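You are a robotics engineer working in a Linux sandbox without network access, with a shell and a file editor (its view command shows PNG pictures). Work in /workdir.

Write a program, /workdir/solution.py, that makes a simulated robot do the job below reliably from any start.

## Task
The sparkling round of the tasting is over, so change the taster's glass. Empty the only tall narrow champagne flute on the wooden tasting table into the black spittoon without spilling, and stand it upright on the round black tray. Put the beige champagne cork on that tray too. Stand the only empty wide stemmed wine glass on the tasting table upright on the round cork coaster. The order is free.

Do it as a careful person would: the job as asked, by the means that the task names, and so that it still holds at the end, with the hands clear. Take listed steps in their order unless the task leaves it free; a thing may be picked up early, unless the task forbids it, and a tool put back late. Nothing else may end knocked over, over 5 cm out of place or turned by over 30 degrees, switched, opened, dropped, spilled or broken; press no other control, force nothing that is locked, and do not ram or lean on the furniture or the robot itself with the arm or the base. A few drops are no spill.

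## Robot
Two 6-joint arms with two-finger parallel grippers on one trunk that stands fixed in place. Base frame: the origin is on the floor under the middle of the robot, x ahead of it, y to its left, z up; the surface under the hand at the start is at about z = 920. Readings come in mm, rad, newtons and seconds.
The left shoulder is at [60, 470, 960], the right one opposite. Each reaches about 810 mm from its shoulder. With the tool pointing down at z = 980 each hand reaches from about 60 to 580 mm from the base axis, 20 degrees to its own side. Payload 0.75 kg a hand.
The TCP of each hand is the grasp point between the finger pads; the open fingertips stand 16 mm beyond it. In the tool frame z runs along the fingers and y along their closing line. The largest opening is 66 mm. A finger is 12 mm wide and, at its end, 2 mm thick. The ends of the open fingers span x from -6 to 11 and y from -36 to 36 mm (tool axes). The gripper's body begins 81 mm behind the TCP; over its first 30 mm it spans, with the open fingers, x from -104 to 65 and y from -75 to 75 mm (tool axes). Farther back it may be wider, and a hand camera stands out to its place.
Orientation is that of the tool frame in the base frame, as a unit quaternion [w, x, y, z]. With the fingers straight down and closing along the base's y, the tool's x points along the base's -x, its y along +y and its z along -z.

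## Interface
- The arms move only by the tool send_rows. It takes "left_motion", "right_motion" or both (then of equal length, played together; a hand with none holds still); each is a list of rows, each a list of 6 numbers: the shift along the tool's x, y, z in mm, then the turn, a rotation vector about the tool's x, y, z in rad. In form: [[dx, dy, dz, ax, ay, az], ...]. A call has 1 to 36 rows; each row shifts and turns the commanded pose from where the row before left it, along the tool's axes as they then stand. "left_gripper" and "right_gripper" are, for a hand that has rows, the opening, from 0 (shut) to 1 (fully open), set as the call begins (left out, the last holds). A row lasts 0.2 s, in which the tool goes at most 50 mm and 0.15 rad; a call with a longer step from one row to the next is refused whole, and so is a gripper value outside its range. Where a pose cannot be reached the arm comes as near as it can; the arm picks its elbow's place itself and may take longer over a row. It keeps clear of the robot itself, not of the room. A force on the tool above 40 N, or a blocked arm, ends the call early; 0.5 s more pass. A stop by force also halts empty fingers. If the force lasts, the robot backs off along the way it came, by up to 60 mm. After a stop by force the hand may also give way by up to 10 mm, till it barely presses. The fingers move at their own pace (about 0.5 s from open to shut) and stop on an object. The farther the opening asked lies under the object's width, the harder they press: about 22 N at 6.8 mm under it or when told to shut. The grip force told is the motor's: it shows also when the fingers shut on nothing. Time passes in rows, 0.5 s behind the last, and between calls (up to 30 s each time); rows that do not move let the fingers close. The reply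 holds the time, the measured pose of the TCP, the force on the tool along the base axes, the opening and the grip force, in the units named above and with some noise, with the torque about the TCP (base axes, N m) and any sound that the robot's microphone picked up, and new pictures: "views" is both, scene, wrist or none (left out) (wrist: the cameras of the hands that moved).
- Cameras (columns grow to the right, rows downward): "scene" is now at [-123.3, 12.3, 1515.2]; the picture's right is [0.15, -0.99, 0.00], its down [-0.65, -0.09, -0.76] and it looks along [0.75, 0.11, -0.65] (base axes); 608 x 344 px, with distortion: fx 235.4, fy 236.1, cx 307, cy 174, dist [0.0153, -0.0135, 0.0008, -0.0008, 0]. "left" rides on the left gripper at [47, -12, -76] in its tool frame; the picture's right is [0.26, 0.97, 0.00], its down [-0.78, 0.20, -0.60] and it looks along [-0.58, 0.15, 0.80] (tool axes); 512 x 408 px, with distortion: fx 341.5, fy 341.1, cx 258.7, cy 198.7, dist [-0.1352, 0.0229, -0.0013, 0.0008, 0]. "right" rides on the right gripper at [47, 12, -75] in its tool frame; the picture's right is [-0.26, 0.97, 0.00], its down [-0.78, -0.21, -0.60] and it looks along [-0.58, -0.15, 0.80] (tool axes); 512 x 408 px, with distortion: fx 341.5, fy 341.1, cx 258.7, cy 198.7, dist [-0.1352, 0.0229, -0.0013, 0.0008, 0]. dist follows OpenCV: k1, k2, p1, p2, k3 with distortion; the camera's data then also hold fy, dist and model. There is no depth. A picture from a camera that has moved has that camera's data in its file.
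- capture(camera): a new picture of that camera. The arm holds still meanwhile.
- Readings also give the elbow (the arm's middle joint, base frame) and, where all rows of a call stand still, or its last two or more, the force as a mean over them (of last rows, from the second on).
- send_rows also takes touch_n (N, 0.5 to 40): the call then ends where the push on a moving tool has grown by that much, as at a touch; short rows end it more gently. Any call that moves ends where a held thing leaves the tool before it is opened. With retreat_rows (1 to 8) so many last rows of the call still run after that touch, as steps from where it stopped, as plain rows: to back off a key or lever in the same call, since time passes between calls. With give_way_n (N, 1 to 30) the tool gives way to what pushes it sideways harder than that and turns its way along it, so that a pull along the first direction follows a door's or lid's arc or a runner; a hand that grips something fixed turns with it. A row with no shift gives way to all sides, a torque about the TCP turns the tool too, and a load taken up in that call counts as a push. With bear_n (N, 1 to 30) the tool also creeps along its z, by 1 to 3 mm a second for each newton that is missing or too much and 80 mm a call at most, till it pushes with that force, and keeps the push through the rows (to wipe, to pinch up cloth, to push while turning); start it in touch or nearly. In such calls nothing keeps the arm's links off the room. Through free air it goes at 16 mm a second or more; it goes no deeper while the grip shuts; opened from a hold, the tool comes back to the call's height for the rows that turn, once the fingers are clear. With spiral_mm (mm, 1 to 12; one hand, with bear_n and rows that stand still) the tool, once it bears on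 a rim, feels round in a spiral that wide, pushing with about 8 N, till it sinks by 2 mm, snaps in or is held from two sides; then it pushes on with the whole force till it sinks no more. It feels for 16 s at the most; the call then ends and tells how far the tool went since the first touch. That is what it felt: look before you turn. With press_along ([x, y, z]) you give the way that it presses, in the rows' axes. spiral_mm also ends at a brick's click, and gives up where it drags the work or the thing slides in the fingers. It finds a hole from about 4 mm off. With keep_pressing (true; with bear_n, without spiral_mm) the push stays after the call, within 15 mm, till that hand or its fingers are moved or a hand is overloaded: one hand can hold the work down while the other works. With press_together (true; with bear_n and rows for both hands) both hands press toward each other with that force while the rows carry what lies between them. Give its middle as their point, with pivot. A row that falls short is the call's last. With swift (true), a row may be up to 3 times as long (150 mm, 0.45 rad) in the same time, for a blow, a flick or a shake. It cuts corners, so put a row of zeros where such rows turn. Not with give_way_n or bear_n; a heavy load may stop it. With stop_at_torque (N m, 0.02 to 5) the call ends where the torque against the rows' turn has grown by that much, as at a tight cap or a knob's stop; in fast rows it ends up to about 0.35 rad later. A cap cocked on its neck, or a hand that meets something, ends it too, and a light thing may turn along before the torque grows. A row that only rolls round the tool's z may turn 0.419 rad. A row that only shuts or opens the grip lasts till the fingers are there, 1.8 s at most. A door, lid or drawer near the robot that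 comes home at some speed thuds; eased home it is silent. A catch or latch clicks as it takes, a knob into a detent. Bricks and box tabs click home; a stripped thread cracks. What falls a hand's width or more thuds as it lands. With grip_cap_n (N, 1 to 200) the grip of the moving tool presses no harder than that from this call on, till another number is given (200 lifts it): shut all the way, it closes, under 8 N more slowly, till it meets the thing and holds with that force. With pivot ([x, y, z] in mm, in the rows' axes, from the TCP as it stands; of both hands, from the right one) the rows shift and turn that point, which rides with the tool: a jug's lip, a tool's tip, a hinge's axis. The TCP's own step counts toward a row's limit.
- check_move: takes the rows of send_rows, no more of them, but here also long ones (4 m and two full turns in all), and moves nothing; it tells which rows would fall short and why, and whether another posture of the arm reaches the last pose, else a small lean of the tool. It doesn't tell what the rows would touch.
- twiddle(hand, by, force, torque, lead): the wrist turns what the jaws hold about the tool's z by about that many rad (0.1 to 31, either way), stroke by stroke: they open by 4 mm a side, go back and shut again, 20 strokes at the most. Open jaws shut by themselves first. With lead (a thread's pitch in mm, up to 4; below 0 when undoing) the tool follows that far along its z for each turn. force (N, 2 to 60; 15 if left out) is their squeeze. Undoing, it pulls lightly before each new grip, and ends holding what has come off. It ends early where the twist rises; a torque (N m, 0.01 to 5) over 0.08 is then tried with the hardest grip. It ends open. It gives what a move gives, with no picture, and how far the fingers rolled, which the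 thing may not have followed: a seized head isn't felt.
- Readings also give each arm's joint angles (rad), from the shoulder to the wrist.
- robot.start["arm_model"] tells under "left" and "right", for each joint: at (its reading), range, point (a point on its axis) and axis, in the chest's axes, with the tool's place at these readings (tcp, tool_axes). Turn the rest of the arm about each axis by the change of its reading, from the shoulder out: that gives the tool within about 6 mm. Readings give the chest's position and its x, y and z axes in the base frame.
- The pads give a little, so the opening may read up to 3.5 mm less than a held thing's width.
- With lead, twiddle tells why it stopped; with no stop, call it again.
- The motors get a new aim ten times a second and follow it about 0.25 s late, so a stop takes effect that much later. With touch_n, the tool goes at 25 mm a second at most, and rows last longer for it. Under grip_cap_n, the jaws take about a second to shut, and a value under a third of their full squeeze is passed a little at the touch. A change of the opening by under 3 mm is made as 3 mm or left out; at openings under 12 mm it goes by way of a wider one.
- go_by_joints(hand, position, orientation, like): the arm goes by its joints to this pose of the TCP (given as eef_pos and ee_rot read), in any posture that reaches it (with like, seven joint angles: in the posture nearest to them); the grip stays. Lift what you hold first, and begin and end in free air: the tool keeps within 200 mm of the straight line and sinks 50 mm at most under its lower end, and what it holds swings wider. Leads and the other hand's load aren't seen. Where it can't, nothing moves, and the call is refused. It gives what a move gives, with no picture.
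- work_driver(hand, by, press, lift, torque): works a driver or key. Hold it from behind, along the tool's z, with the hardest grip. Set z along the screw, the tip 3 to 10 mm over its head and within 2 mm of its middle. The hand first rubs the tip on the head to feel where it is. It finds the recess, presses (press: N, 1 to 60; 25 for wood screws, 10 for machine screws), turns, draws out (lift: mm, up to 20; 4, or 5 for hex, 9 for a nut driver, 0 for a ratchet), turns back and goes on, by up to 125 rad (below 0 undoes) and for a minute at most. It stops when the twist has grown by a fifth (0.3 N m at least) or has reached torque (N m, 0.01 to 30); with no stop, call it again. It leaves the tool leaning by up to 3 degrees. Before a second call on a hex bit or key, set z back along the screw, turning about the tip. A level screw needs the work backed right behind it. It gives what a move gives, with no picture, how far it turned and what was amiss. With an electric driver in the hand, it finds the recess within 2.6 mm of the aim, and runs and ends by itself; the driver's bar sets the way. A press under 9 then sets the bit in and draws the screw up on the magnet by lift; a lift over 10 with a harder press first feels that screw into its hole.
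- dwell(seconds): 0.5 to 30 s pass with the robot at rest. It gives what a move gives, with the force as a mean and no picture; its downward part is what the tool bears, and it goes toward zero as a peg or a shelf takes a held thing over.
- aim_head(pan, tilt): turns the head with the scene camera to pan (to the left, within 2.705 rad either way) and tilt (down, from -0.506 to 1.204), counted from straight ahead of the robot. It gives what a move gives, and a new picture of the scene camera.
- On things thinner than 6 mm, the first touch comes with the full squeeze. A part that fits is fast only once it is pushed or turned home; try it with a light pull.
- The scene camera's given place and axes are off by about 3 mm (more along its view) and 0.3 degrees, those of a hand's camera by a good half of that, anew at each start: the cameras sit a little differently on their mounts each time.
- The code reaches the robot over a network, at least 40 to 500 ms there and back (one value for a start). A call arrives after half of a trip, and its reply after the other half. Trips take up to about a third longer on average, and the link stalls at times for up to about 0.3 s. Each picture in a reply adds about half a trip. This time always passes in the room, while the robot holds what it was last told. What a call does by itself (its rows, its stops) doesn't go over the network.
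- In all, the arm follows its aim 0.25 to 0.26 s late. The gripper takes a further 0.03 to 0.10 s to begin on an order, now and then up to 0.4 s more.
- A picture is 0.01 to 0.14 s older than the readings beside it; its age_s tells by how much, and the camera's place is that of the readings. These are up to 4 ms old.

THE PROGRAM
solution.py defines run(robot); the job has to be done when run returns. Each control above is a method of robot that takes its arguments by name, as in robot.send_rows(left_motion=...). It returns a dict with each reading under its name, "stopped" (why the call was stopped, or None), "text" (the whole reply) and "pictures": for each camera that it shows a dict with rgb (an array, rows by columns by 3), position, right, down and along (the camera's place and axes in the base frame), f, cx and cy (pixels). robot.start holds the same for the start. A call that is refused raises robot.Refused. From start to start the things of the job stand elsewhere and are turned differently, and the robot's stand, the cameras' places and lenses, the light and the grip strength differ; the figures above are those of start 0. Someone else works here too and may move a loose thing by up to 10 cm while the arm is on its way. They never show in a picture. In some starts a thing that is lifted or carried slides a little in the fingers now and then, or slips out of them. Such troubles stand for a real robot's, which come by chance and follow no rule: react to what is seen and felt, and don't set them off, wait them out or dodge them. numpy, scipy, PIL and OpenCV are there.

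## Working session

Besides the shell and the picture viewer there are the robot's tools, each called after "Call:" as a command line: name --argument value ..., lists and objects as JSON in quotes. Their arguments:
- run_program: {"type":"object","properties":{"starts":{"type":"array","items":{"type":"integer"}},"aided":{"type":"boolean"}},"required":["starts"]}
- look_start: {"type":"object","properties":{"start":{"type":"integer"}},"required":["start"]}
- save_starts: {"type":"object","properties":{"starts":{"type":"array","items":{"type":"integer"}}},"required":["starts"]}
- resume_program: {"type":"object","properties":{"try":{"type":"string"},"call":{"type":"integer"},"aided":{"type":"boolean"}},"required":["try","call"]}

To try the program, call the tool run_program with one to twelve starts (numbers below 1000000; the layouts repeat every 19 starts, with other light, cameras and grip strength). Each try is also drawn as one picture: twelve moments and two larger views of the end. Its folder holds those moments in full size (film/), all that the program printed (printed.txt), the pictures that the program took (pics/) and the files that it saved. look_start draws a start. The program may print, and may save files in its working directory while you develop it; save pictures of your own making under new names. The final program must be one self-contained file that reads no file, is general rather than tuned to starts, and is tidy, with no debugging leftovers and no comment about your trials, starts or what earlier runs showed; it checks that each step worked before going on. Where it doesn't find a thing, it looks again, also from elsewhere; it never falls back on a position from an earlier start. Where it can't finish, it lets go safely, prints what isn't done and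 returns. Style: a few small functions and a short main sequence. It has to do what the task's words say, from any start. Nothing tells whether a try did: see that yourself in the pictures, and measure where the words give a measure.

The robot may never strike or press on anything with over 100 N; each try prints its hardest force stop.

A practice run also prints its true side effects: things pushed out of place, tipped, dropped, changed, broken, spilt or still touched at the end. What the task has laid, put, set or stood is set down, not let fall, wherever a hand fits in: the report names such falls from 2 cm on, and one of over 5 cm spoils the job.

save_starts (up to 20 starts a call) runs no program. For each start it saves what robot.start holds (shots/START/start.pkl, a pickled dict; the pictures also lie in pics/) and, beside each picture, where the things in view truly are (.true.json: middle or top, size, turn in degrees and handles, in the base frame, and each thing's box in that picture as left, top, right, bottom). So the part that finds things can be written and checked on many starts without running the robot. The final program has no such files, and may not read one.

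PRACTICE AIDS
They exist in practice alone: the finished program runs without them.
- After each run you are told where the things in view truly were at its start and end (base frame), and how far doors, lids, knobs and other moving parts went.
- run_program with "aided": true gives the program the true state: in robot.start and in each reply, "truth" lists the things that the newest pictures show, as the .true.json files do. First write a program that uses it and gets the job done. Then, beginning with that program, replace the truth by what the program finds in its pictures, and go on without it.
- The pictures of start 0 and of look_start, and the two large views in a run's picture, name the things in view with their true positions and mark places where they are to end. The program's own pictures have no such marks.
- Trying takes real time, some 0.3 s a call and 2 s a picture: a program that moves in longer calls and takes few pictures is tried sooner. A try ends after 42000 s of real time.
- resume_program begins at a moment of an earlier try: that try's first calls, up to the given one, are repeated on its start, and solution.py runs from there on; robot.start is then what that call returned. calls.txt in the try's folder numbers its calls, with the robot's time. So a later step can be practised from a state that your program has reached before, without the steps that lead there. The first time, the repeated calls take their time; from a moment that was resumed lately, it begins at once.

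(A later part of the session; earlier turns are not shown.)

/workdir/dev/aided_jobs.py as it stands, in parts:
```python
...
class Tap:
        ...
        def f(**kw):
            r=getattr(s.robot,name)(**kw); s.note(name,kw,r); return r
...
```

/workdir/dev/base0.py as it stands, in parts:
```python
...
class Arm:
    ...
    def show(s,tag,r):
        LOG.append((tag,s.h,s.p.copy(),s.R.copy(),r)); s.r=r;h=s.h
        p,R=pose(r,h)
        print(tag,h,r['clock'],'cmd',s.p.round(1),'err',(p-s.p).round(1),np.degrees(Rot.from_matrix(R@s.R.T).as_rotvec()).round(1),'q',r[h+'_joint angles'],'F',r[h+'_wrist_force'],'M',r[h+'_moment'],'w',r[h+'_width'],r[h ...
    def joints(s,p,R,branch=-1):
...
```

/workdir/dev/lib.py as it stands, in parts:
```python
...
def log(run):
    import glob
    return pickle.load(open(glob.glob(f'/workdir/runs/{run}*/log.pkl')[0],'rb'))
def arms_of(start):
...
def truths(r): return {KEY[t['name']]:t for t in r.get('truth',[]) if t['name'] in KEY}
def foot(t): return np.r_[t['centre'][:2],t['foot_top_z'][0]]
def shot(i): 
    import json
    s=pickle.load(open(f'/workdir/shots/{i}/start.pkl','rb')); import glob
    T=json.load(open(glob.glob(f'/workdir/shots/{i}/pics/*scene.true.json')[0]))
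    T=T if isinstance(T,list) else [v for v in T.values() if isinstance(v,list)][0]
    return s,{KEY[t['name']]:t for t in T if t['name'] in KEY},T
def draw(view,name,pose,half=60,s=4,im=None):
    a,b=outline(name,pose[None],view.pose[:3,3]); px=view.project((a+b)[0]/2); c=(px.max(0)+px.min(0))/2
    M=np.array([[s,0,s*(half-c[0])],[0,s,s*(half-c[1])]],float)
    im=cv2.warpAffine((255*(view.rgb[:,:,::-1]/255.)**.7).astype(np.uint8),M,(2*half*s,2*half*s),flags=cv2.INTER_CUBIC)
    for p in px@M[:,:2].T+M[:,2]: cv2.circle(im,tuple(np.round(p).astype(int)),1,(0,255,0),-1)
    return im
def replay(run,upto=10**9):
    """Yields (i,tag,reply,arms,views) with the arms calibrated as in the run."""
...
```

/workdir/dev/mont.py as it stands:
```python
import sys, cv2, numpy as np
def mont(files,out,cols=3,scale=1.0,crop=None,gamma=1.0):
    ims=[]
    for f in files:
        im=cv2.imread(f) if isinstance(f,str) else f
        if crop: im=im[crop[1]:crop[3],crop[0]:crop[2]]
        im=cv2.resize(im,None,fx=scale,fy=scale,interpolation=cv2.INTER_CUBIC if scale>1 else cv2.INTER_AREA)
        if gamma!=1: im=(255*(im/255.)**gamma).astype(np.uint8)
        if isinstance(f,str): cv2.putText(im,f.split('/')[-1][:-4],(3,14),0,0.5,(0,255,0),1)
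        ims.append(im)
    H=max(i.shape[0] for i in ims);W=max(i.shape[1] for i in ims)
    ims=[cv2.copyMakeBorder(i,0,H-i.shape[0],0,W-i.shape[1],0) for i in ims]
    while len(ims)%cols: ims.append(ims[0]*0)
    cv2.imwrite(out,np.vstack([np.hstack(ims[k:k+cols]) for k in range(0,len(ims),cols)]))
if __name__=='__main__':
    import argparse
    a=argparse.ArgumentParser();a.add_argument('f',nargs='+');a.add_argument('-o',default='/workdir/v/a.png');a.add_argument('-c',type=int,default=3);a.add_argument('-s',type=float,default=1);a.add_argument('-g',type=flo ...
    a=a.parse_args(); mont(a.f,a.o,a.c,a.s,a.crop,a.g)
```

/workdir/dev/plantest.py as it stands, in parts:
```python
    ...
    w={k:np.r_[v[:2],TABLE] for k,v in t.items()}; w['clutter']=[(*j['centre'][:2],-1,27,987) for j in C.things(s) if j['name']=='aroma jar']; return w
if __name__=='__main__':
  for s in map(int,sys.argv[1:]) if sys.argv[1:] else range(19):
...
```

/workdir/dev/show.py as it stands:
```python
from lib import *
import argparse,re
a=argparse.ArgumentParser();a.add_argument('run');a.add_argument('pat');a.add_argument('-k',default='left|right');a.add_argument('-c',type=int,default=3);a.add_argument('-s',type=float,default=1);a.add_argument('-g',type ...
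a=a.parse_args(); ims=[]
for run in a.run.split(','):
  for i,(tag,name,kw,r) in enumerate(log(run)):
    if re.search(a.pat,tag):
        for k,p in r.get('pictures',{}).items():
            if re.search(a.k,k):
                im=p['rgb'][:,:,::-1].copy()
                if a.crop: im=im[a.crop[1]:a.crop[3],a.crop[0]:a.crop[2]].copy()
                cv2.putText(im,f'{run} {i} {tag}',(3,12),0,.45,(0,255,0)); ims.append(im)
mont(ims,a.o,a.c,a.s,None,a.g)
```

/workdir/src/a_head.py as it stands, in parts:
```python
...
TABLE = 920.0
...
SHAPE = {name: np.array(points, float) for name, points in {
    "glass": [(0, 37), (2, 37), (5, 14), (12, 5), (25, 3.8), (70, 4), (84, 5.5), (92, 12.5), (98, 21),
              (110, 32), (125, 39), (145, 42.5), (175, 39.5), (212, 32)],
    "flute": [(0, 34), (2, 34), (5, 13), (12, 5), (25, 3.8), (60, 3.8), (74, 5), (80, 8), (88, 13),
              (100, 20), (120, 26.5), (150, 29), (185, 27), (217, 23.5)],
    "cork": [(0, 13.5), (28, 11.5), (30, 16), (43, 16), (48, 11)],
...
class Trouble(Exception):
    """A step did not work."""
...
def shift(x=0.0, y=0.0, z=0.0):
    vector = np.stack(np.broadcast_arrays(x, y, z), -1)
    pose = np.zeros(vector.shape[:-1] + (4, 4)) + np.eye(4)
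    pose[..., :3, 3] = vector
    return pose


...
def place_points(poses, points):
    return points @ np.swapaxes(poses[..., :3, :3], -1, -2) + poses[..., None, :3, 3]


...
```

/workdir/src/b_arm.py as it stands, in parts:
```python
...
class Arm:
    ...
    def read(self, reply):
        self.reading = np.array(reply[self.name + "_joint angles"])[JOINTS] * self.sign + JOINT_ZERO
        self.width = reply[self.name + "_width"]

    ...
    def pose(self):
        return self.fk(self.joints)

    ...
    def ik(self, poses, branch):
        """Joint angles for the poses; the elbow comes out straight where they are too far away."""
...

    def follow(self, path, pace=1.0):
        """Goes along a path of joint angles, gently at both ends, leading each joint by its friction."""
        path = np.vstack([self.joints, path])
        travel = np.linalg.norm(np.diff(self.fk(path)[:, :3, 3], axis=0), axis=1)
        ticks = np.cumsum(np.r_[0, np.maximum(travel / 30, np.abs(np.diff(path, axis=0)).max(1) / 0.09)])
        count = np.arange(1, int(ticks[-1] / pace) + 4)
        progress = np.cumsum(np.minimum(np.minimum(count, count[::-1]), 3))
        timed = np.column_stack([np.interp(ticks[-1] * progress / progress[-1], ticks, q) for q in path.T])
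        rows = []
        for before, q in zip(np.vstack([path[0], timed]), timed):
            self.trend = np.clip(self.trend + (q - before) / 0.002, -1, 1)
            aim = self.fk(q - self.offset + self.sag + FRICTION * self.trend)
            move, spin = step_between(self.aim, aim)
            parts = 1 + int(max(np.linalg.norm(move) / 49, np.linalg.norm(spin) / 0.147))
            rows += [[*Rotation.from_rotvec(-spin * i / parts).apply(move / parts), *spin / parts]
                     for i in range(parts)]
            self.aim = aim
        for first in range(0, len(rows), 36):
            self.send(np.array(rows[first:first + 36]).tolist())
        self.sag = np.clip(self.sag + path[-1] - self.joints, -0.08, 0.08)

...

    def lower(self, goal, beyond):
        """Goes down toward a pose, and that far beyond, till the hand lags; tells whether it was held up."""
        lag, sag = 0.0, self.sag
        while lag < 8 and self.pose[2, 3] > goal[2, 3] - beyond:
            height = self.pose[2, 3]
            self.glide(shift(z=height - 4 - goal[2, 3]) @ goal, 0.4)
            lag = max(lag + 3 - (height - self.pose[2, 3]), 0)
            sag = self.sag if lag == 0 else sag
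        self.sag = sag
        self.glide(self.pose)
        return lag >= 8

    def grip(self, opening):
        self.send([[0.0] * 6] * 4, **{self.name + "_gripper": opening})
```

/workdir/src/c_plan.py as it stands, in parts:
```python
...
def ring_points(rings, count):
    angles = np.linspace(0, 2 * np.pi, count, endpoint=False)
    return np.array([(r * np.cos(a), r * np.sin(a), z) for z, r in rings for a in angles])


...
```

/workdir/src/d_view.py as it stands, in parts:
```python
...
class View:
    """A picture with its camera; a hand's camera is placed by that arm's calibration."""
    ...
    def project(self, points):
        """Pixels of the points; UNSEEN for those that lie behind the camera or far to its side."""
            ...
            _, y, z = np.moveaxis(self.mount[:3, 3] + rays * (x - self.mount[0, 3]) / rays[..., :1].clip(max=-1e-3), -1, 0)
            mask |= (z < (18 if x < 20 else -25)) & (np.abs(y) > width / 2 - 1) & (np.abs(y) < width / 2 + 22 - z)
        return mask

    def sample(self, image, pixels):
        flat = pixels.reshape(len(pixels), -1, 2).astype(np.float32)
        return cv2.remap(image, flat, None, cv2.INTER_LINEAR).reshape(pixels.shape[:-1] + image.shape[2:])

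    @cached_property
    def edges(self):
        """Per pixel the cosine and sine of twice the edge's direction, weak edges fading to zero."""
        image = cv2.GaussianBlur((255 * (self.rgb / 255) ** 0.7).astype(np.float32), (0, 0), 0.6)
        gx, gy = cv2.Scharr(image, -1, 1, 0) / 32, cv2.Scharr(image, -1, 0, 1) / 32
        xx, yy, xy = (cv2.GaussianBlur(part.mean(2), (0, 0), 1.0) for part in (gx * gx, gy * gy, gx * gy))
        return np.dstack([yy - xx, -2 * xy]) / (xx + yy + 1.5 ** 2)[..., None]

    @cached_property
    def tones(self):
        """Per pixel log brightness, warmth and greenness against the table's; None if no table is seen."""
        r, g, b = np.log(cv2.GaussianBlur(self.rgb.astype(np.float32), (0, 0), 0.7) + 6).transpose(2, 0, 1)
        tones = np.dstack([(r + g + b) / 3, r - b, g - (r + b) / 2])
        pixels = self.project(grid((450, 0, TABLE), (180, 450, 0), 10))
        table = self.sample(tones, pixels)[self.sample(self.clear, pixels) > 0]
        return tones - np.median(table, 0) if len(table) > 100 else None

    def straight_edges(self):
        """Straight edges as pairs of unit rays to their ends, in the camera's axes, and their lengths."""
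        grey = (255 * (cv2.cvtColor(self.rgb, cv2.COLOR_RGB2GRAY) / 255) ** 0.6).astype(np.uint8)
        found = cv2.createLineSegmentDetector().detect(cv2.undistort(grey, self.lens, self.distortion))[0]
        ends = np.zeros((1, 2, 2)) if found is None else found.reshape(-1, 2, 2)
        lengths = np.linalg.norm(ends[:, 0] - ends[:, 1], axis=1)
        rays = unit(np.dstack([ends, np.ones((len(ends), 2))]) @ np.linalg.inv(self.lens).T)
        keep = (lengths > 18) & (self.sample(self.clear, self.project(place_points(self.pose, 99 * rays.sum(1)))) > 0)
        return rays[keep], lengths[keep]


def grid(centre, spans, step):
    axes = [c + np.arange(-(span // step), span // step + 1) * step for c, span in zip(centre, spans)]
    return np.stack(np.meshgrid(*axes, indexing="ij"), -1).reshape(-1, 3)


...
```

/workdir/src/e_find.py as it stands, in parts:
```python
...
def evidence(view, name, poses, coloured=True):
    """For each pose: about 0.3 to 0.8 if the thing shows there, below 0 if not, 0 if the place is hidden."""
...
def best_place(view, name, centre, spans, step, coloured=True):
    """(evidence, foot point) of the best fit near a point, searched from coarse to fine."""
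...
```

```bash
cd /workdir/dev; cat > held.py <<'E'
from lib import *
name=sys.argv[2]; a,b=int(sys.argv[3]),int(sys.argv[4]); L=log(sys.argv[1])
for i,tag,r,A,V in replay(sys.argv[1],b):
    kw=L[i][2]
    for h in A:
        if i>=a and h+'_motion' in kw:
            M=A[h].pose; t=truths(r).get(name)
            print(i,tag[-8:],len(kw[h+'_motion']),M[:3,3].round(),t and ((np.linalg.inv(M)@np.r_[t['centre'],1])[:3].round(),t['tilt'],t['foot_top_z'][0]),'w',r[h+'_width'],r[h+'_grip_force'],np.round(r[h+'_wrist_force']),np.degrees(A[h].joints).round() if len(sys.argv)>5 else '',r['stopped'] or '')
E
python held.py 015_start108 flute 31 60 q; python held.py 015_start107 flute 90 104 | grep -E "above|lower"; python show.py 015_start108 'flute (near|at|shut|lifted)|before pour|poured' -k 'right|scene' -c 4 -s .85
```

```text
31 standoff 1 [ 365.  -99. 1043.] (array([  9., -10.,  85.]), 0, 920.0) w 66.0 0.0 [17.  9. -5.] [  27.  -48.   73.   82.   98. -114.] 
32 standoff 5 [ 347.  -65. 1047.] (array([17., -2., 47.]), 0, 920.0) w 66.0 0.1 [13.  7. -4.] [  31.  -48.   75.   86.   93. -116.] 
33 standoff 3 [ 347.  -64. 1050.] (array([20., -1., 47.]), 0, 920.0) w 66.0 0.0 [12.  6. -5.] [  31.  -49.   75.   86.   93. -117.] 
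34 ute near 1 [ 349.  -64. 1048.] (array([18.,  1., 48.]), 0, 920.0) w 66.0 0.1 [10.  6. -6.] [  31.  -49.   75.   86.   93. -117.] 
35 ute near 6 [ 324.  -27. 1049.] (array([18.,  3., 15.]), 3, 920.0) w 66.0 0.0 [ 6.  3. -4.] [  36.  -49.   75.   89.   88. -117.] 
36 ute near 3 [ 321.  -29. 1051.] (array([19.,  1., 14.]), 4, 920.0) w 66.0 0.0 [-8. -7.  2.] [  36.  -49.   75.   89.   89. -116.] 
37 ute near 3 [ 322.  -28. 1049.] (array([19.,  2., 15.]), 3, 920.0) w 66.0 0.0 [-3. -3.  3.] [  36.  -49.   75.   89.   88. -117.] 
38 flute at 1 [ 322.  -27. 1049.] (array([19.,  1., 14.]), 3, 920.0) w 66.0 0.2 [-3. -5.  3.] [  37.  -49.   75.   89.   88. -117.] 
39 flute at 4 [ 321.  -27. 1048.] (array([17.,  7., 13.]), 6, 920.0) w 52.3 23.1 [-5. -6.  3.] [  37.  -49.   75.   89.   88. -117.] 
40 ute shut 1 [ 322.  -27. 1049.] (array([17.,  8., 13.]), 6, 920.0) w 52.3 22.6 [-5. -6.  3.] [  37.  -49.   75.   89.   88. -117.] 
41 ute shut 6 [ 323.  -26. 1081.] (array([17.,  7., 13.]), 4, 953.0) w 52.3 22.2 [  0.   0. -10.] [  37.  -51.   72.   88.   88. -110.] 
42 e lifted 1 [ 324.  -26. 1082.] (array([18.,  7., 14.]), 4, 953.0) w 52.3 23.1 [  1.   2. -10.] [  37.  -51.   72.   88.   88. -110.] 
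43 e lifted 3 [ 324.  -26. 1093.] (array([16.,  7., 13.]), 4, 965.0) w 52.3 23.1 [  1.   0. -12.] [  37.  -52.   71.   88.   88. -108.] 
44 e lifted 19 [ 394.   65. 1125.] (array([75., 20., 12.]), 6, 936.0) w 49.9 22.8 [-11. -14.  -5.] [  47.  -56.   72.  107.   39. -113.] 
45 e lifted 3 [ 396.   66. 1124.] (array([75., 20., 12.]), 6, 937.0) w 49.9 23.0 [-10. -14.  -4.] [  47.  -56.   71.  107.   39. -113.] 
46 ore pour 1 [ 396.   66. 1125.] (array([74., 19., 12.]), 6, 937.0) w 49.9 22.8 [-11. -12.  -3.] [  47.  -56.   71.  107.   39. -113.] 
48 ore pour 19 [ 441.   62. 1139.] (array([86., 17., 11.]), 43, 978.0) w 49.9 22.7 [-17. -15.  -5.] [ 42. -50.  59.  99.  43. -64.] 
49 ore pour 3 [ 441.   61. 1140.] (array([87., 16., 11.]), 44, 981.0) w 49.9 22.8 [ -9.  -7. -10.] [ 42. -50.  59.  97.  44. -61.] 
50 ore pour 36 [ 437.   61. 1143.] (array([95.,  1., 11.]), 98, 1106.0) w 49.2 21.1 [-12. -10.  -6.] [ 42. -50.  60. 101.  44.  -8.] 
51 ore pour 23 [ 462.   59. 1178.] (array([93., -6., 12.]), 121, 1132.0) w 49.2 21.8 [-16. -13.  -6.] [ 40. -47.  49.  94.  45.  26.] 
52 ore pour 8 [ 462.   59. 1177.] (array([92., -5., 11.]), 121, 1133.0) w 49.2 21.4 [-15. -12.  -5.] [ 40. -47.  49.  94.  45.  26.] 
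53 ore pour 36 [ 412.   66. 1123.] (array([81., 17., 12.]), 13, 932.0) w 49.2 21.2 [17. 16. -1.] [ 45. -53.  68. 103.  40. -98.] 
54 ore pour 5 [ 400.   66. 1116.] (array([77., 17., 12.]), 5, 927.0) w 49.2 20.9 [16. 15. -2.] [  47.  -55.   71.  107.   39. -113.] 
55 poured 1 [ 399.   66. 1117.] (array([78., 17., 11.]), 5, 927.0) w 49.2 21.3 [16. 15. -3.] [  47.  -55.   71.  107.   39. -113.] 
56 poured 18 [ 451. -208. 1125.] (array([71., 15., 46.]), 35, 944.0) w 48.5 19.9 [-9.  0. -4.] [   9.  -69.   91.   93.   79. -113.] 
57 poured 4 [ 452. -211. 1108.] (array([66., 15., 55.]), 43, 938.0) w 48.6 19.9 [2. 0. 8.] [   9.  -67.   93.   94.   79. -117.] 
59 te above 1 [ 452. -211. 1106.] (array([65., 14., 55.]), 44, 938.0) w 48.5 19.3 [ 1. -1.  8.] [   9.  -67.   93.   94.   80. -117.] 
60 te above 4 [ 454. -208. 1084.] (array([57., 14., 63.]), 51, 929.0) w 48.5 20.0 [ 3. -2.  6.] [   9.  -65.   94.   93.   79. -119.] 
102 te above 1 [ 532.  -52. 1087.] (array([22., -4.,  3.]), 3, 955.0) w 52.1 32.2 [ 13. -18.  -6.]  
103 te above 4 [ 531.  -52. 1087.] (array([21., -4.,  3.]), 2, 956.0) w 52.1 31.9 [ 15. -19.  -4.]  
104 te above 3 [ 530.  -51. 1088.] (array([21., -4.,  3.]), 2, 957.0) w 52.1 31.5 [ 15. -20.  -4.]  
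```

View /workdir/v/a.png

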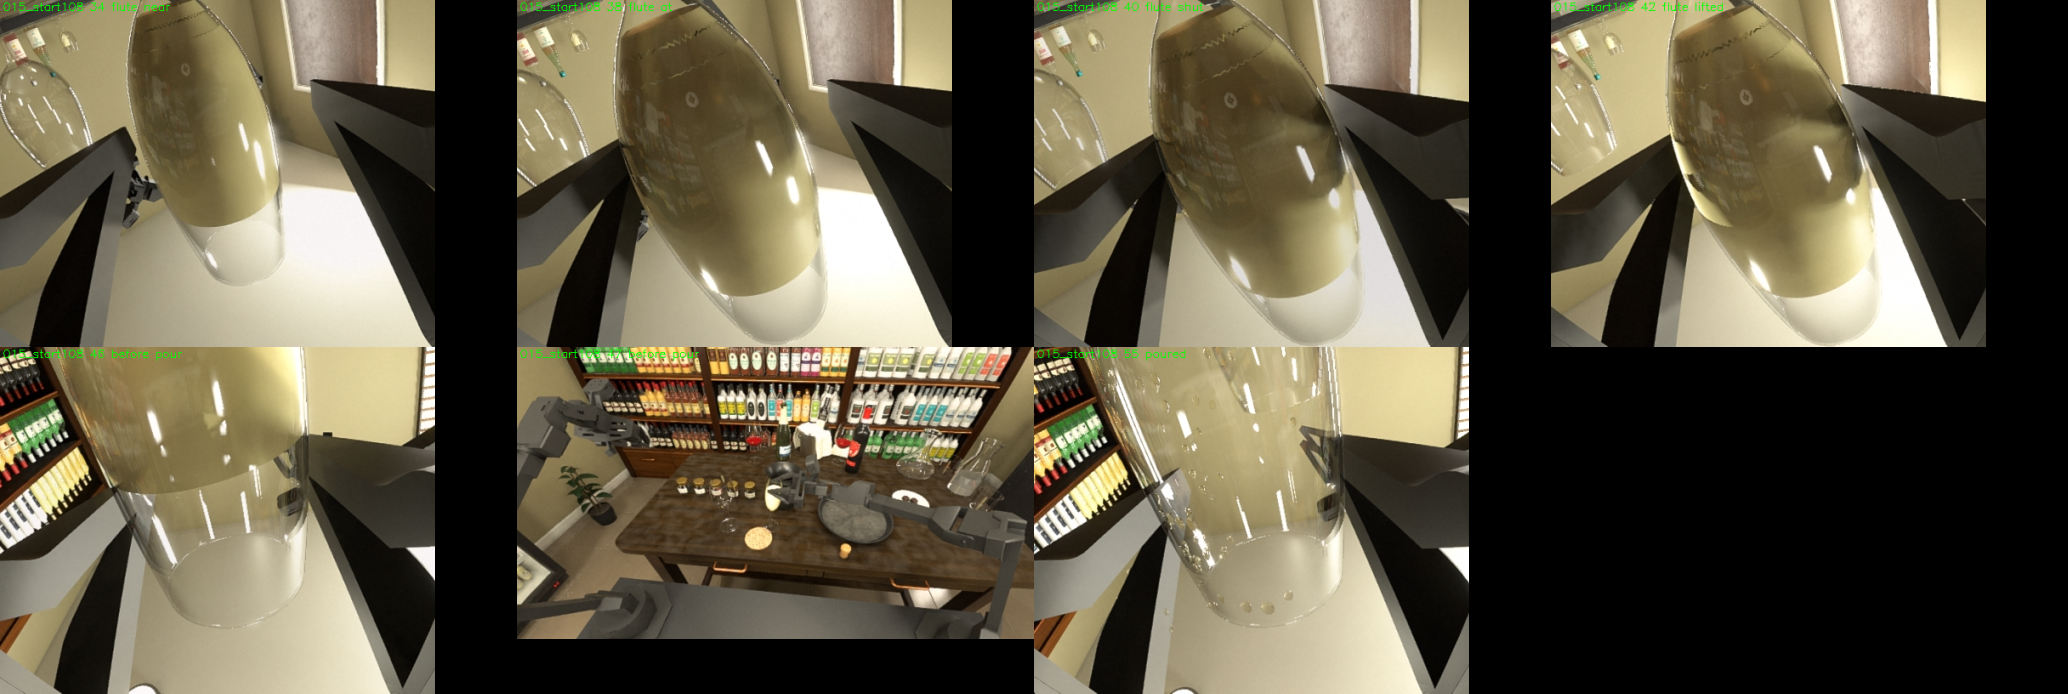

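```bash
cd /workdir/dev; python held.py 015_start107 flute 104 113 q;  python show.py 015_start107 'flute (over target|above|down|released)' -k 'left|scene' -c 4 -s .85; python - <<'E'
from lib import *
L=log('015_start108')
for i in (43,44,159): print(L[i][3]['text'][:200], [k for k in L[i][3]] if i==43 else '', L[i][3].get('sound'), L[i][3]['text'][-200:])
E
```

```text
104 te above 3 [ 530.  -51. 1088.] (array([21., -4.,  3.]), 2, 957.0) w 52.1 31.5 [ 15. -20.  -4.] [-55. -43.  57. -65. -27.  62.] 
105 lower 3 [ 533.  -48. 1089.] (array([21., -4.,  3.]), 2, 958.0) w 52.1 32.4 [-1.  2.  1.] [-54. -43.  57. -65. -28.  61.] 
106 lower 3 [ 532.  -49. 1090.] (array([21., -4.,  3.]), 2, 959.0) w 52.1 32.1 [-12.  17.  -1.] [-55. -43.  57. -65. -28.  62.] 
107 lower 3 [ 531.  -51. 1088.] (array([21., -4.,  3.]), 2, 957.0) w 52.1 31.9 [-12.  12.   1.] [-55. -43.  57. -66. -28.  63.] 
108 lower 3 [ 531.  -51. 1088.] (array([21., -4.,  3.]), 1, 958.0) w 52.1 33.0 [ 0. -1.  0.] [-55. -43.  57. -66. -28.  62.] 
109 ute down 1 [ 531.  -51. 1088.] (array([21., -4.,  3.]), 1, 958.0) w 52.1 32.3 [ 0. -2. -1.] [-55. -43.  57. -66. -28.  62.] 
110 ute down 4 [ 531.  -51. 1089.] (array([56., -2.,  4.]), 1, 924.0) w 65.9 0.0 [-0. -0. -0.] [-55. -43.  56. -66. -28.  63.] 
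111 ute down 13 [ 459.   -4. 1062.] (array([27., -6., 87.]), 0, 924.0) w 65.9 0.0 [ 11. -16.  -5.] [-59. -55.  84. -52. -39.  43.] 
112 released 1 [ 457.   -5. 1061.] (array([26., -4., 88.]), 0, 924.0) w 65.9 0.0 [ 10. -14.  -5.] [-59. -55.  84. -52. -39.  43.] 
113 released 13 [ 455.  -11. 1230.] (array([194.,   2.,  93.]), 0, 924.0) w 65.9 0.0 [ 1.  0. -7.] [-60. -62.  62. -95. -30.  95.] 
clock: 110.7
left_eef_pos: [369.8, 473.5, 1261.1]
left_ee_rot: [0.387, -0.014, 0.922, -0.004]
left_wrist_force: [0.6, 0.0, 0.4]
left_moment: [-0.01, -0.02, 0.07]
left_width: 66.0
left_grip_force: 0.2
 ['stopped', 'text', 'clock', 'left_eef_pos', 'left_ee_rot', 'left_wrist_force', 'left_moment', 'left_width', 'left_grip_force', 'left_joint angles', 'left_elbow', 'right_eef_pos', 'right_ee_rot', 'right_wrist_force', 'right_moment', 'right_width', 'right_grip_force', 'right_joint angles', 'right_elbow', "right joints allow a turn about the tool's z of", 'chest position', 'chest axes', 'head pan, tilt', 'truth', 'pictures'] None 00.1]
right joints allow a turn about the tool's z of: [4.887, -1.047]
chest position: [0.0, -0.1, 960.0]
chest axes: [[1.0, 0.0, 0.0], [0.0, 1.0, 0.0], [0.0, 0.0, 1.0]]
head pan, tilt: [0.099, 0.698]
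clock: 115.2
left_eef_pos: [369.7, 473.5, 1261.2]
left_ee_rot: [0.387, -0.014, 0.922, -0.004]
left_wrist_force: [1.2, -0.1, -0.3]
left_moment: [0.01, -0.01, 0.03]
left_width: 66.0
left_grip_force: 0.0  None 14.0]
right joints allow a turn about the tool's z of: [5.061, -0.873]
chest position: [0.0, -0.1, 960.0]
chest axes: [[1.0, 0.0, 0.0], [0.0, 1.0, 0.0], [0.0, 0.0, 1.0]]
head pan, tilt: [0.099, 0.698]
clock: 320.3
left_eef_pos: [375.2, 467.1, 1265.5]
left_ee_rot: [0.401, -0.009, 0.916, -0.013]
left_wrist_force: [1.0, -0.6, 2.6]
left_moment: [0.0, 0.39, 0.02]
left_width: 66.0
left_grip_force: 0.0
le  None ]
chest axes: [[1.0, 0.0, 0.0], [0.0, 1.0, 0.0], [0.0, 0.0, 1.0]]
head pan, tilt: [0.099, 0.698]
stopped in row 3 (right hand): the held thing left the tool; the commanded pose is now the measured one
```

View /workdir/v/a.png

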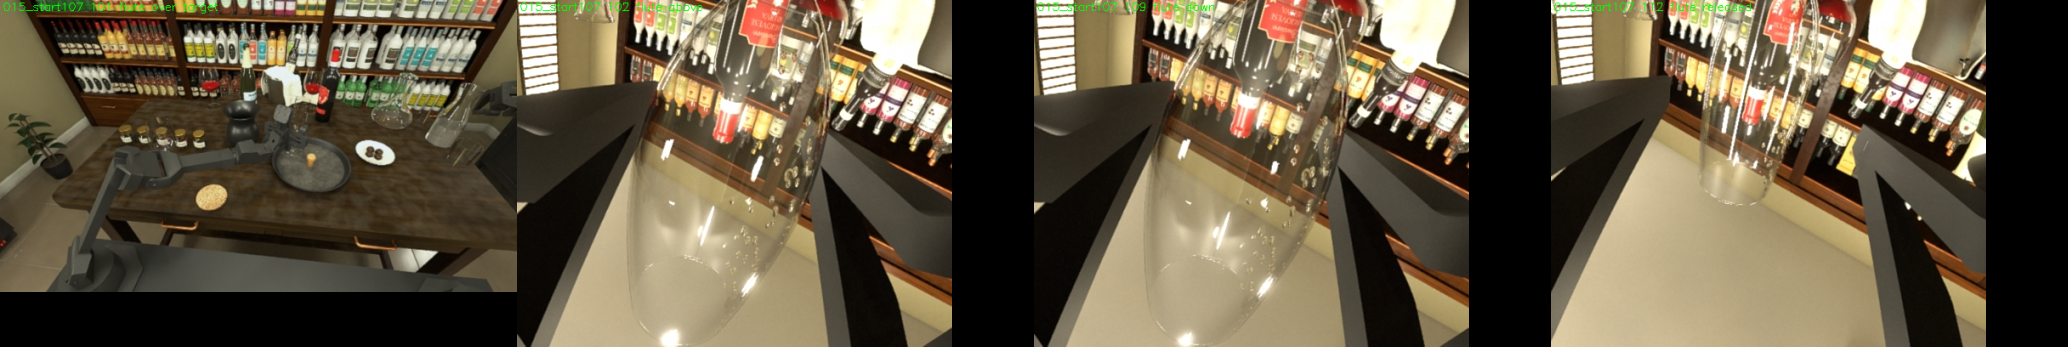

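```bash
cd /workdir; cat > dev/exp1.py <<'E'

np.set_printoptions(precision=1, suppress=True, linewidth=200)
def run(robot):
    r=robot.start
    for i in range(16):
        w,x,y,z=r['right_ee_rot']; R=Rotation.from_quat([x,y,z,w]).as_matrix()
        r=robot.send_rows(right_motion=[[*(R.T@[4.4,5.7,2.0]),0,0,0]],views='scene' if i==0 else 'none')
        t=[t for t in r['truth'] if t['name']=='champagne flute'][0]
        print(round(r['clock'],1),np.round(r['right_eef_pos']),t['foot_top_z'][0],t['tilt'],r['right_width'],r['right_grip_force'],r['stopped'] or '')
E
cat src/a_head.py dev/exp1.py > solution.py; cd dev; python held.py 015_start108 cork 151 159 | cut -c1-150
```

```text
151 lower 3 [ 381. -207.  969.] (array([4., 3., 9.]), 0, 935.0) w 28.4 23.2 [2. 1. 6.]  
152 lower 3 [ 382. -208.  965.] (array([ 4.,  3., 10.]), 0, 931.0) w 28.3 23.3 [-0.  2.  5.]  
153 lower 3 [ 383. -209.  961.] (array([ 5.,  3., 10.]), 0, 926.0) w 28.3 22.4 [-2.  0.  4.]  
154 lower 3 [ 383. -208.  958.] (array([ 4.,  3., 10.]), 0, 924.0) w 28.3 22.7 [1. 0. 9.]  
155 lower 3 [ 383. -207.  958.] (array([4., 3., 9.]), 0, 924.0) w 28.3 23.1 [ 2.  2. 13.]  
156 lower 3 [ 384. -207.  958.] (array([4., 3., 9.]), 0, 924.0) w 28.2 23.1 [ 6.  5. 15.]  
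157 lower 3 [ 381. -207.  955.] (array([-0.,  3.,  8.]), 4, 924.0) w 26.8 22.9 [ 2.  1. 10.]  
158 lower 3 [ 381. -207.  953.] (array([-1.,  3.,  6.]), 2, 924.0) w 26.2 22.7 [ 3.  4. 15.]  
159 lower 3 [ 381. -211.  944.] (array([-19.,   3.,  10.]), 0, 924.0) w 0.0 18.2 [ 1. -2. -1.]  stopped in row 3 (right hand): the held thing left the
```

Call:
resume_program --try "015_start108" --call 43 --aided true

```text
start 108: the program ran to its end; ended at 125 s after 16 calls; force stops 0; side effects: flute is still touched; picture: runs/016_start108/film.png
truly, at the start (base frame, mm): champagne flute middle [321.0, -26.0, 1028.0], turned 11.0 degrees; spittoon middle [534.0, 53.0, 1003.0], turned 139.0 degrees; round tray middle [473.0, -241.0, 932.0], turned -90.0 degrees; champagne cork middle [288.0, -176.0, 944.0], turned 151.0 degrees; white wine glass middle [382.0, 249.0, 1026.0], turned 145.0 degrees; coaster middle [320.0, 97.0, 923.0], turned -162.0 degrees; jar lid middle [564.0, 514.0, 981.0], turned -101.0 degrees; jar lid middle [566.0, 436.0, 981.0], turned -92.0 degrees; jar lid middle [564.0, 358.0, 981.0], turned -94.0 degrees; aroma jar middle [564.0, 514.0, 952.0], turned -101.0 degrees; aroma jar middle [566.0, 436.0, 952.0], turned -92.0 degrees; dark chocolate middle [559.0, -510.0, 933.0], turned -157.0 degrees; dark chocolate middle [571.0, -480.0, 933.0], turned 109.0 degrees; aroma jar middle [564.0, 358.0, 952.0], turned -94.0 degrees; small dish middle [580.0, -501.0, 930.0], turned -90.0 degrees; jar lid middle [560.0, 280.0, 981.0], turned -87.0 degrees
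truly, at the end (base frame, mm): champagne flute middle [369.0, 66.0, 1073.0], turned 28.0 degrees; spittoon middle [534.0, 53.0, 1003.0], turned 139.0 degrees; round tray middle [473.0, -241.0, 932.0], turned -90.0 degrees; champagne cork middle [288.0, -176.0, 944.0], turned 151.0 degrees; white wine glass middle [382.0, 249.0, 1026.0], turned 145.0 degrees; coaster middle [320.0, 97.0, 923.0], turned -162.0 degrees; jar lid middle [562.0, 202.0, 981.0], turned -96.0 degrees; aroma jar middle [562.0, 202.0, 952.0], turned -96.0 degrees; jar lid middle [560.0, 280.0, 981.0], turned -87.0 degrees; jar lid middle [564.0, 514.0, 981.0], turned -101.0 degrees; jar lid middle [566.0, 436.0, 981.0], turned -92.0 degrees; aroma jar middle [560.0, 280.0, 952.0], turned -87.0 degrees; jar lid middle [564.0, 358.0, 981.0], turned -94.0 degrees; aroma jar middle [564.0, 514.0, 952.0], turned -101.0 degrees; aroma jar middle [566.0, 436.0, 952.0], turned -92.0 degrees; aroma jar middle [564.0, 358.0, 952.0], turned -94.0 degrees
truly, parts that move: right table drawer slides from 0 (shut) to 340 (open) mm: 0 at the start, 0 to 0 on the way, 0 at the end; left table drawer slides from 0 (shut) to 340 (open) mm: 0 at the start, 0 to 0 on the way, 0 at the end
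111.6 [ 320.  -27. 1115.] 969.0 3 54.2 0.2 
112.5 [ 322.  -25. 1128.] 930.0 10 48.6 22.7 
113.4 [ 326.  -20. 1131.] 933.0 10 48.6 22.8 
114.3 [ 331.  -15. 1133.] 935.0 10 48.6 23.6 
115.1 [ 336.   -8. 1135.] 937.0 10 48.6 22.9 
116.0 [ 340.   -2. 1136.] 939.0 10 48.6 23.1 
116.8 [ 344.    4. 1139.] 942.0 10 48.6 23.0 
117.7 [ 349.    9. 1141.] 943.0 10 48.6 23.2 
118.6 [ 353.   16. 1142.] 945.0 10 48.6 22.8 
119.5 [ 358.   22. 1144.] 947.0 10 48.6 22.7 
120.3 [ 363.   28. 1146.] 950.0 10 48.6 23.0 
121.2 [ 366.   33. 1148.] 952.0 10 48.6 22.5 
122.0 [ 370.   39. 1150.] 954.0 11 48.6 22.9 
122.9 [ 376.   45. 1154.] 958.0 11 48.6 23.3 
123.7 [ 381.   52. 1150.] 968.0 11 48.6 23.3 
124.6 [ 380.   52. 1154.] 958.0 11 48.6 23.4
```

```bash
cd /workdir; python - <<'E'
def sub(f,a,b):
    s=open(f).read(); assert a in s,(f,a); open(f,'w').write(s.replace(a,b))
s=open('src/b_arm.py').read()
a=s.index('    def lower'); b=s.index('    def grip')
s=s[:a]+'''    def lower(self, goal, beyond):
        """Goes down step by step toward a pose, at most that far beyond it, until the hand is held up."""
        heights = [self.pose[2, 3] - goal[2, 3]]
        path = self.ik(shift(z=np.arange(heights[0], -beyond, -4)) @ goal, self.branch)
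        for step in zip(path, path[1:]):
            self.drive(np.array(step), 0.4)
            heights.append(self.pose[2, 3] - goal[2, 3])
            steps = 2 if heights[-1] < 8 else 6
            if len(heights) > steps + 1 and heights[-1 - steps] - heights[-1] < 1.7 * steps:
                self.follow([self.joints])
                return
        raise Trouble("nothing came to bear the thing in the hand")

'''+s[b:]
s=s.replace('''    def follow(self, path, pace=1.0):
        """Goes along a path of joint angles, gently at both ends, leading each joint by its friction."""
        path = np.vstack([self.joints, path])
''','''    def drive(self, path, pace):
        """Goes along a path of joint angles, gently at both ends, leading each joint by its friction."""
''').replace('''        self.sag = np.clip(self.sag + path[-1]''','''
    def follow(self, path, pace=1.0):
        """Drives from here along a path, and learns from the miss at its end how the joints sag."""
        self.drive(np.vstack([self.joints, path]), pace)
        self.sag = np.clip(self.sag + path[-1]''')
open('src/b_arm.py','w').write(s)
E
cd dev; cat > t3.py <<'E'
from lib import *
def mk(wl,ww,wg,s0,s1,eps):
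    def edges(self):
        r,g,b=np.log(self.rgb.astype(np.float32)+12).transpose(2,0,1)
        im=cv2.GaussianBlur(np.dstack([wl*(r+g+b)/3,ww*(r-b),wg*(g-(r+b)/2)]),(0,0),s0)
        gx,gy=cv2.Scharr(im,-1,1,0)/32,cv2.Scharr(im,-1,0,1)/32
        xx,yy,xy=(cv2.GaussianBlur(p.sum(2),(0,0),s1) for p in (gx*gx,gy*gy,gx*gy))
        return np.dstack([yy-xx,-2*xy])/(xx+yy+eps**2)[...,None]
    return edges
G=grid((490,0,TABLE),(270,560,0),6)
def test(name,f,starts):
    o=[]
    for i in starts:
        s,T,_=shot(i); v=View(s['pictures']['scene'],hiding=[place_points(shift(*foot(T['flute'])),ring_points(SHAPE['flute'][6:],12))] if name=='spittoon' else [])
        if f: v.edges=f(v)
        sc=evidence(v,name,shift(*G.T)); d=np.linalg.norm(G-foot(T[name]),axis=1)
        ok=(d>40)&((np.linalg.norm(G-foot(T['tray']),axis=1)>150)|(name=='tray'))
        o.append((sc[d<20].max(),sc[ok].max()))
    o=np.array(o); m=o[:,0]-o[:,1]; return f'true min {o[:,0].min():.2f} med {np.median(o[:,0]):.2f} false max {o[:,1].max():.2f} margin min {m.min():.2f} p10 {np.percentile(m,10):.2f} med {np.median(m):.2f}'
if __name__=='__main__':
  for p in [None,(1,2,2,.6,1,.025),(1,3,2,.6,1,.03),(1,2,2,.8,1,.015),(1,3,2,.8,1,.02),(1,4,2,.8,1,.03)]:
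    print(p,test('spittoon',p and mk(*p),range(0,57,1)),flush=True)
E
time python t3.py
```

```text
None true min -0.01 med 0.12 false max 0.09 margin min -0.00 p10 0.03 med 0.11
(1, 2, 2, 0.6, 1, 0.025) true min 0.09 med 0.24 false max 0.11 margin min 0.07 p10 0.12 med 0.22
(1, 3, 2, 0.6, 1, 0.03) true min 0.13 med 0.27 false max 0.14 margin min 0.08 p10 0.14 med 0.24
(1, 2, 2, 0.8, 1, 0.015) true min 0.13 med 0.27 false max 0.14 margin min 0.06 p10 0.12 med 0.22
(1, 3, 2, 0.8, 1, 0.02) true min 0.17 med 0.30 false max 0.16 margin min 0.08 p10 0.15 med 0.25
(1, 4, 2, 0.8, 1, 0.03) true min 0.19 med 0.31 false max 0.17 margin min 0.09 p10 0.16 med 0.26
real	0m29.506s
user	0m25.874s
sys	0m2.961s
```

```bash
cd /workdir; python - <<'E'
s=open('src/d_view.py').read()
a=s.index('    @cached_property\n    def edges'); b=s.index('    def straight_edges')
s=s[:a]+'''    @cached_property
    def colours(self):
        """Per pixel log brightness, warmth and greenness."""
        r, g, b = np.log(cv2.GaussianBlur(self.rgb.astype(np.float32), (0, 0), 0.7) + 9).transpose(2, 0, 1)
        return np.dstack([(r + g + b) / 3, r - b, g - (r + b) / 2])

    @cached_property
    def edges(self):
        """Per pixel the cosine and sine of twice the edge's direction, weak edges fading to zero."""
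        image = self.colours * np.float32([1, 3, 2]) / 32
        gx, gy = cv2.Scharr(image, -1, 1, 0), cv2.Scharr(image, -1, 0, 1)
        xx, yy, xy = (cv2.GaussianBlur(part.sum(2), (0, 0), 1.0) for part in (gx * gx, gy * gy, gx * gy))
        return np.dstack([yy - xx, -2 * xy]) / (xx + yy + 0.025 ** 2)[..., None]

    @cached_property
    def tones(self):
        """The colours as against the table's; None if too little of the table is seen."""
        pixels = self.project(grid((450, 0, TABLE), (180, 450, 0), 10))
        table = self.sample(self.colours, pixels)[self.sample(self.clear, pixels) > 0]
        return self.colours - np.median(table, 0) if len(table) > 100 else None

'''+s[b:]
open('src/d_view.py','w').write(s)
E
cd dev; cat > t4.py <<'E'
from t3 import *
for n in ('spittoon','flute','cork','tray','coaster','glass'): print(n,test(n,None,range(0,57)),flush=True)
E
cat > surv.py <<'E'
from lib import *
import glob
RUNS=[os.path.basename(f) for f in sorted(glob.glob('/workdir/runs/01[15]_start*')) ]
def surveys():
    for run in RUNS:
        views=[]
        for i,tag,r,A,V in replay(run,30):
            if tag in('look0','look1','look2'): views+=V.values()
            if tag=='survey' and V:
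                T={}
                for l in log(run)[:i+1]: T.update(truths(l[3]))
                yield run,[V['scene']]+views,A,{k:foot(t) for k,t in T.items()}; break
E
cat > t5.py <<'E'
from surv import *
ims=[]
for run,views,A,T in surveys():
    o=run[4:]
    for v in views[:4]:
        sc,p=best_place(v,'glass',T['glass'],(18,18,0),3,False); o+=f' | {sc:.2f} {(p-T["glass"])[:2].round()}'
        if v.arm and len(ims)<12 and sc>-0.05: ims.append(draw(v,'glass',shift(*p),110,2))
    print(o)
mont(ims,'/workdir/v/a.png',4)
E
python t4.py & python t5.py > /tmp/o5; wait; cat /tmp/o5
```

```text
spittoon true min 0.14 med 0.28 false max 0.16 margin min 0.07 p10 0.13 med 0.25
flute true min 0.11 med 0.17 false max 0.11 margin min 0.08 p10 0.10 med 0.13
cork true min 0.12 med 0.23 false max 0.07 margin min 0.08 p10 0.14 med 0.19
tray true min 0.68 med 0.74 false max 0.28 margin min 0.48 p10 0.54 med 0.61
coaster true min 0.59 med 0.66 false max 0.11 margin min 0.53 p10 0.58 med 0.68
glass true min -0.05 med -0.01 false max 0.18 margin min -0.20 p10 -0.14 med -0.09
start100 | -0.04 [-2. -4.] | 0.15 [-1.  7.] | 0.14 [-1.  7.] | 0.00 [-22. -22.]
start101 | 0.01 [9. 5.] | 0.04 [-2. -6.] | 0.11 [-3. -1.] | 0.10 [-6. -2.]
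start102 | -0.02 [ 9. -5.] | 0.15 [ 4. -1.] | 0.16 [ 3. -3.] | 0.00 [-22. -22.]
start103 | -0.02 [-4. -5.] | 0.06 [ 9. -7.] | 0.09 [ 9. -5.] | 0.00 [-22. -22.]
start104 | -0.03 [8. 8.] | 0.00 [-7.  8.] | 0.06 [-0. -1.] | 0.13 [-2.  2.]
start105 | 0.01 [ 3. -5.] | 0.16 [3. 0.] | 0.14 [ 2. -0.] | 0.00 [-22. -22.]
start106 | 0.05 [-0.  2.] | 0.17 [ 6. -1.] | 0.14 [ 5. -2.] | 0.00 [-22. -22.]
start1 | -0.01 [1. 0.] | 0.12 [-3.  7.] | 0.06 [-0.  6.] | 0.00 [-22. -22.]
start102 | -0.01 [ 7. -6.] | 0.17 [ 4. -1.] | 0.18 [ 2. -4.] | 0.00 [-22. -22.]
start107 | -0.01 [1. 0.] | 0.12 [-3.  7.] | 0.06 [-0.  6.] | 0.00 [-22. -22.]
start108 | 0.00 [9. 6.] | 0.11 [3. 3.] | 0.12 [-2.  3.] | 0.07 [ 2. -2.]
```

View /workdir/v/a.png

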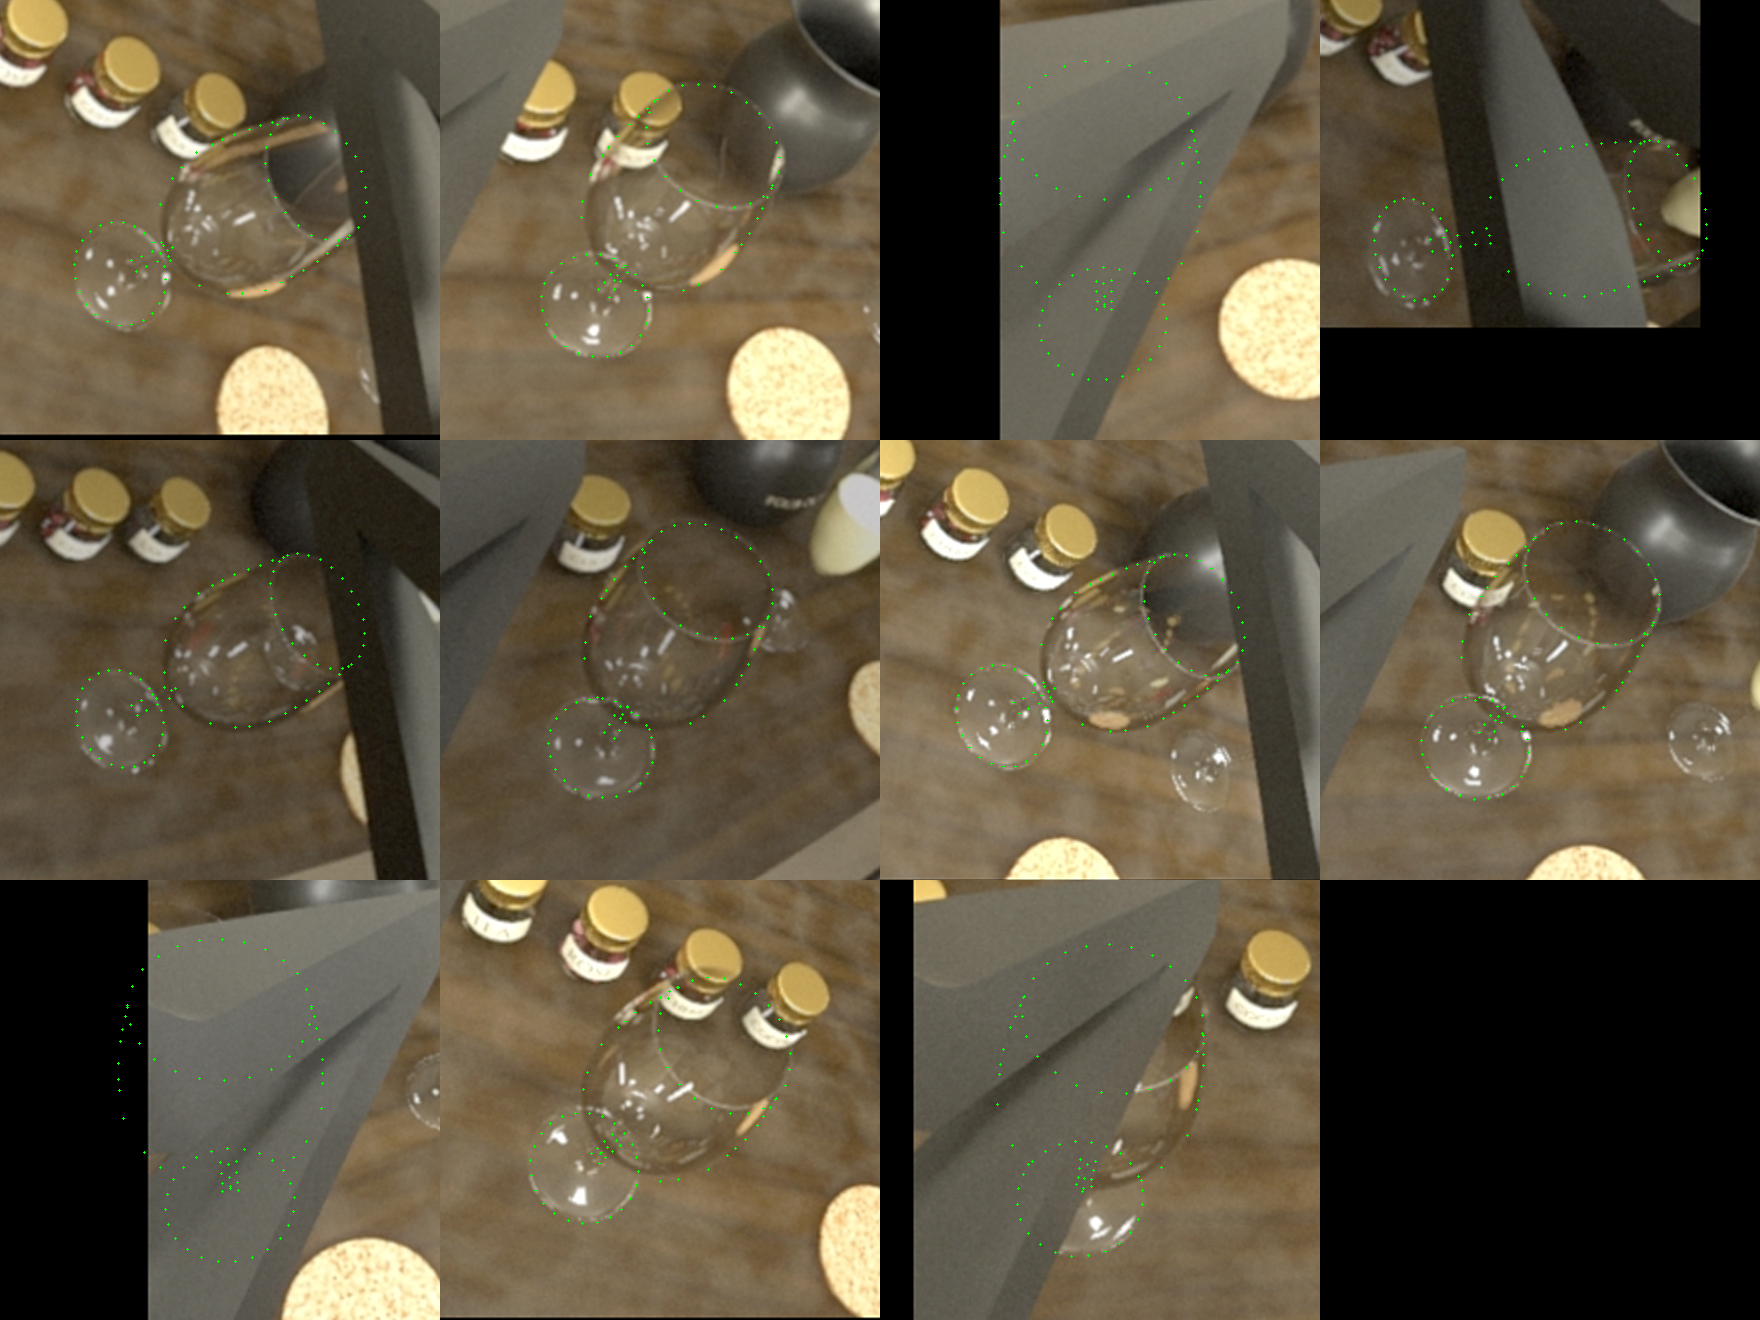

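```bash
cd /workdir/dev; sed -i "s#glob.glob(f'/workdir/runs/{run}\*/log.pkl')\[0\]#sorted(glob.glob(f'/workdir/runs/{run}*/log.pkl'),key=len)[0]#" lib.py; cat > t6.py <<'E'
from surv import *
from t3 import mk
import t3
S=list(surveys())
xs,ys=np.arange(230,720,4),np.arange(-520,560,4)
G=np.stack(np.meshgrid(xs,ys,[TABLE],indexing='ij'),-1).reshape(-1,3)
def maps(views,name,col): return [evidence(v,name,shift(*G.T),col).reshape(len(xs),len(ys)).astype(np.float32) for v in views]
var={'a':(None,37),'b':((1,0,0,.6,1,.012),37),'c':((1,1,1,.6,1,.015),38.5),'d':((1,0,0,.6,1,.02),38.5)}
for k in sys.argv[1]:
    p,r=var[k]; SHAPE['glass'][:2,1]=r; o=[]
    for run,views,A,T in S:
        for v in views:
            v.__dict__.pop('edges',0)
            if p: v.edges=mk(*p)(v)
        M=maps(views,'glass',False); tot=sum(cv2.dilate(m,np.ones((5,5))) for m in M).ravel(); d=np.linalg.norm(G-T['glass'],axis=1)
        far=(d>40)&(np.linalg.norm(G-T['flute'],axis=1)>60)
        o.append(f"{tot[d<15].max():.2f}/{tot[far].max():.2f}")
    print(k,*o,flush=True)
E
time (python t6.py ab & python t6.py cd; wait)
```

```text
c 0.39/0.31 0.33/0.10 0.33/0.25 0.17/0.27 0.29/0.13 0.23/0.31 0.44/0.13 0.41/0.18 0.42/0.26 0.25/0.20 0.40/0.18
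a 0.29/0.28 0.25/0.06 0.26/0.23 0.14/0.22 0.27/0.12 0.22/0.27 0.41/0.10 0.38/0.15 0.33/0.24 0.21/0.16 0.29/0.15
b 0.42/0.32 0.40/0.14 0.42/0.29 0.24/0.29 0.28/0.15 0.26/0.37 0.48/0.16 0.42/0.21 0.51/0.30 0.27/0.23 0.46/0.20
d 0.37/0.29 0.33/0.12 0.34/0.26 0.16/0.25 0.25/0.10 0.18/0.29 0.39/0.11 0.34/0.16 0.44/0.27 0.20/0.18 0.36/0.17
real	1m29.042s
user	2m51.634s
sys	0m4.368s
```

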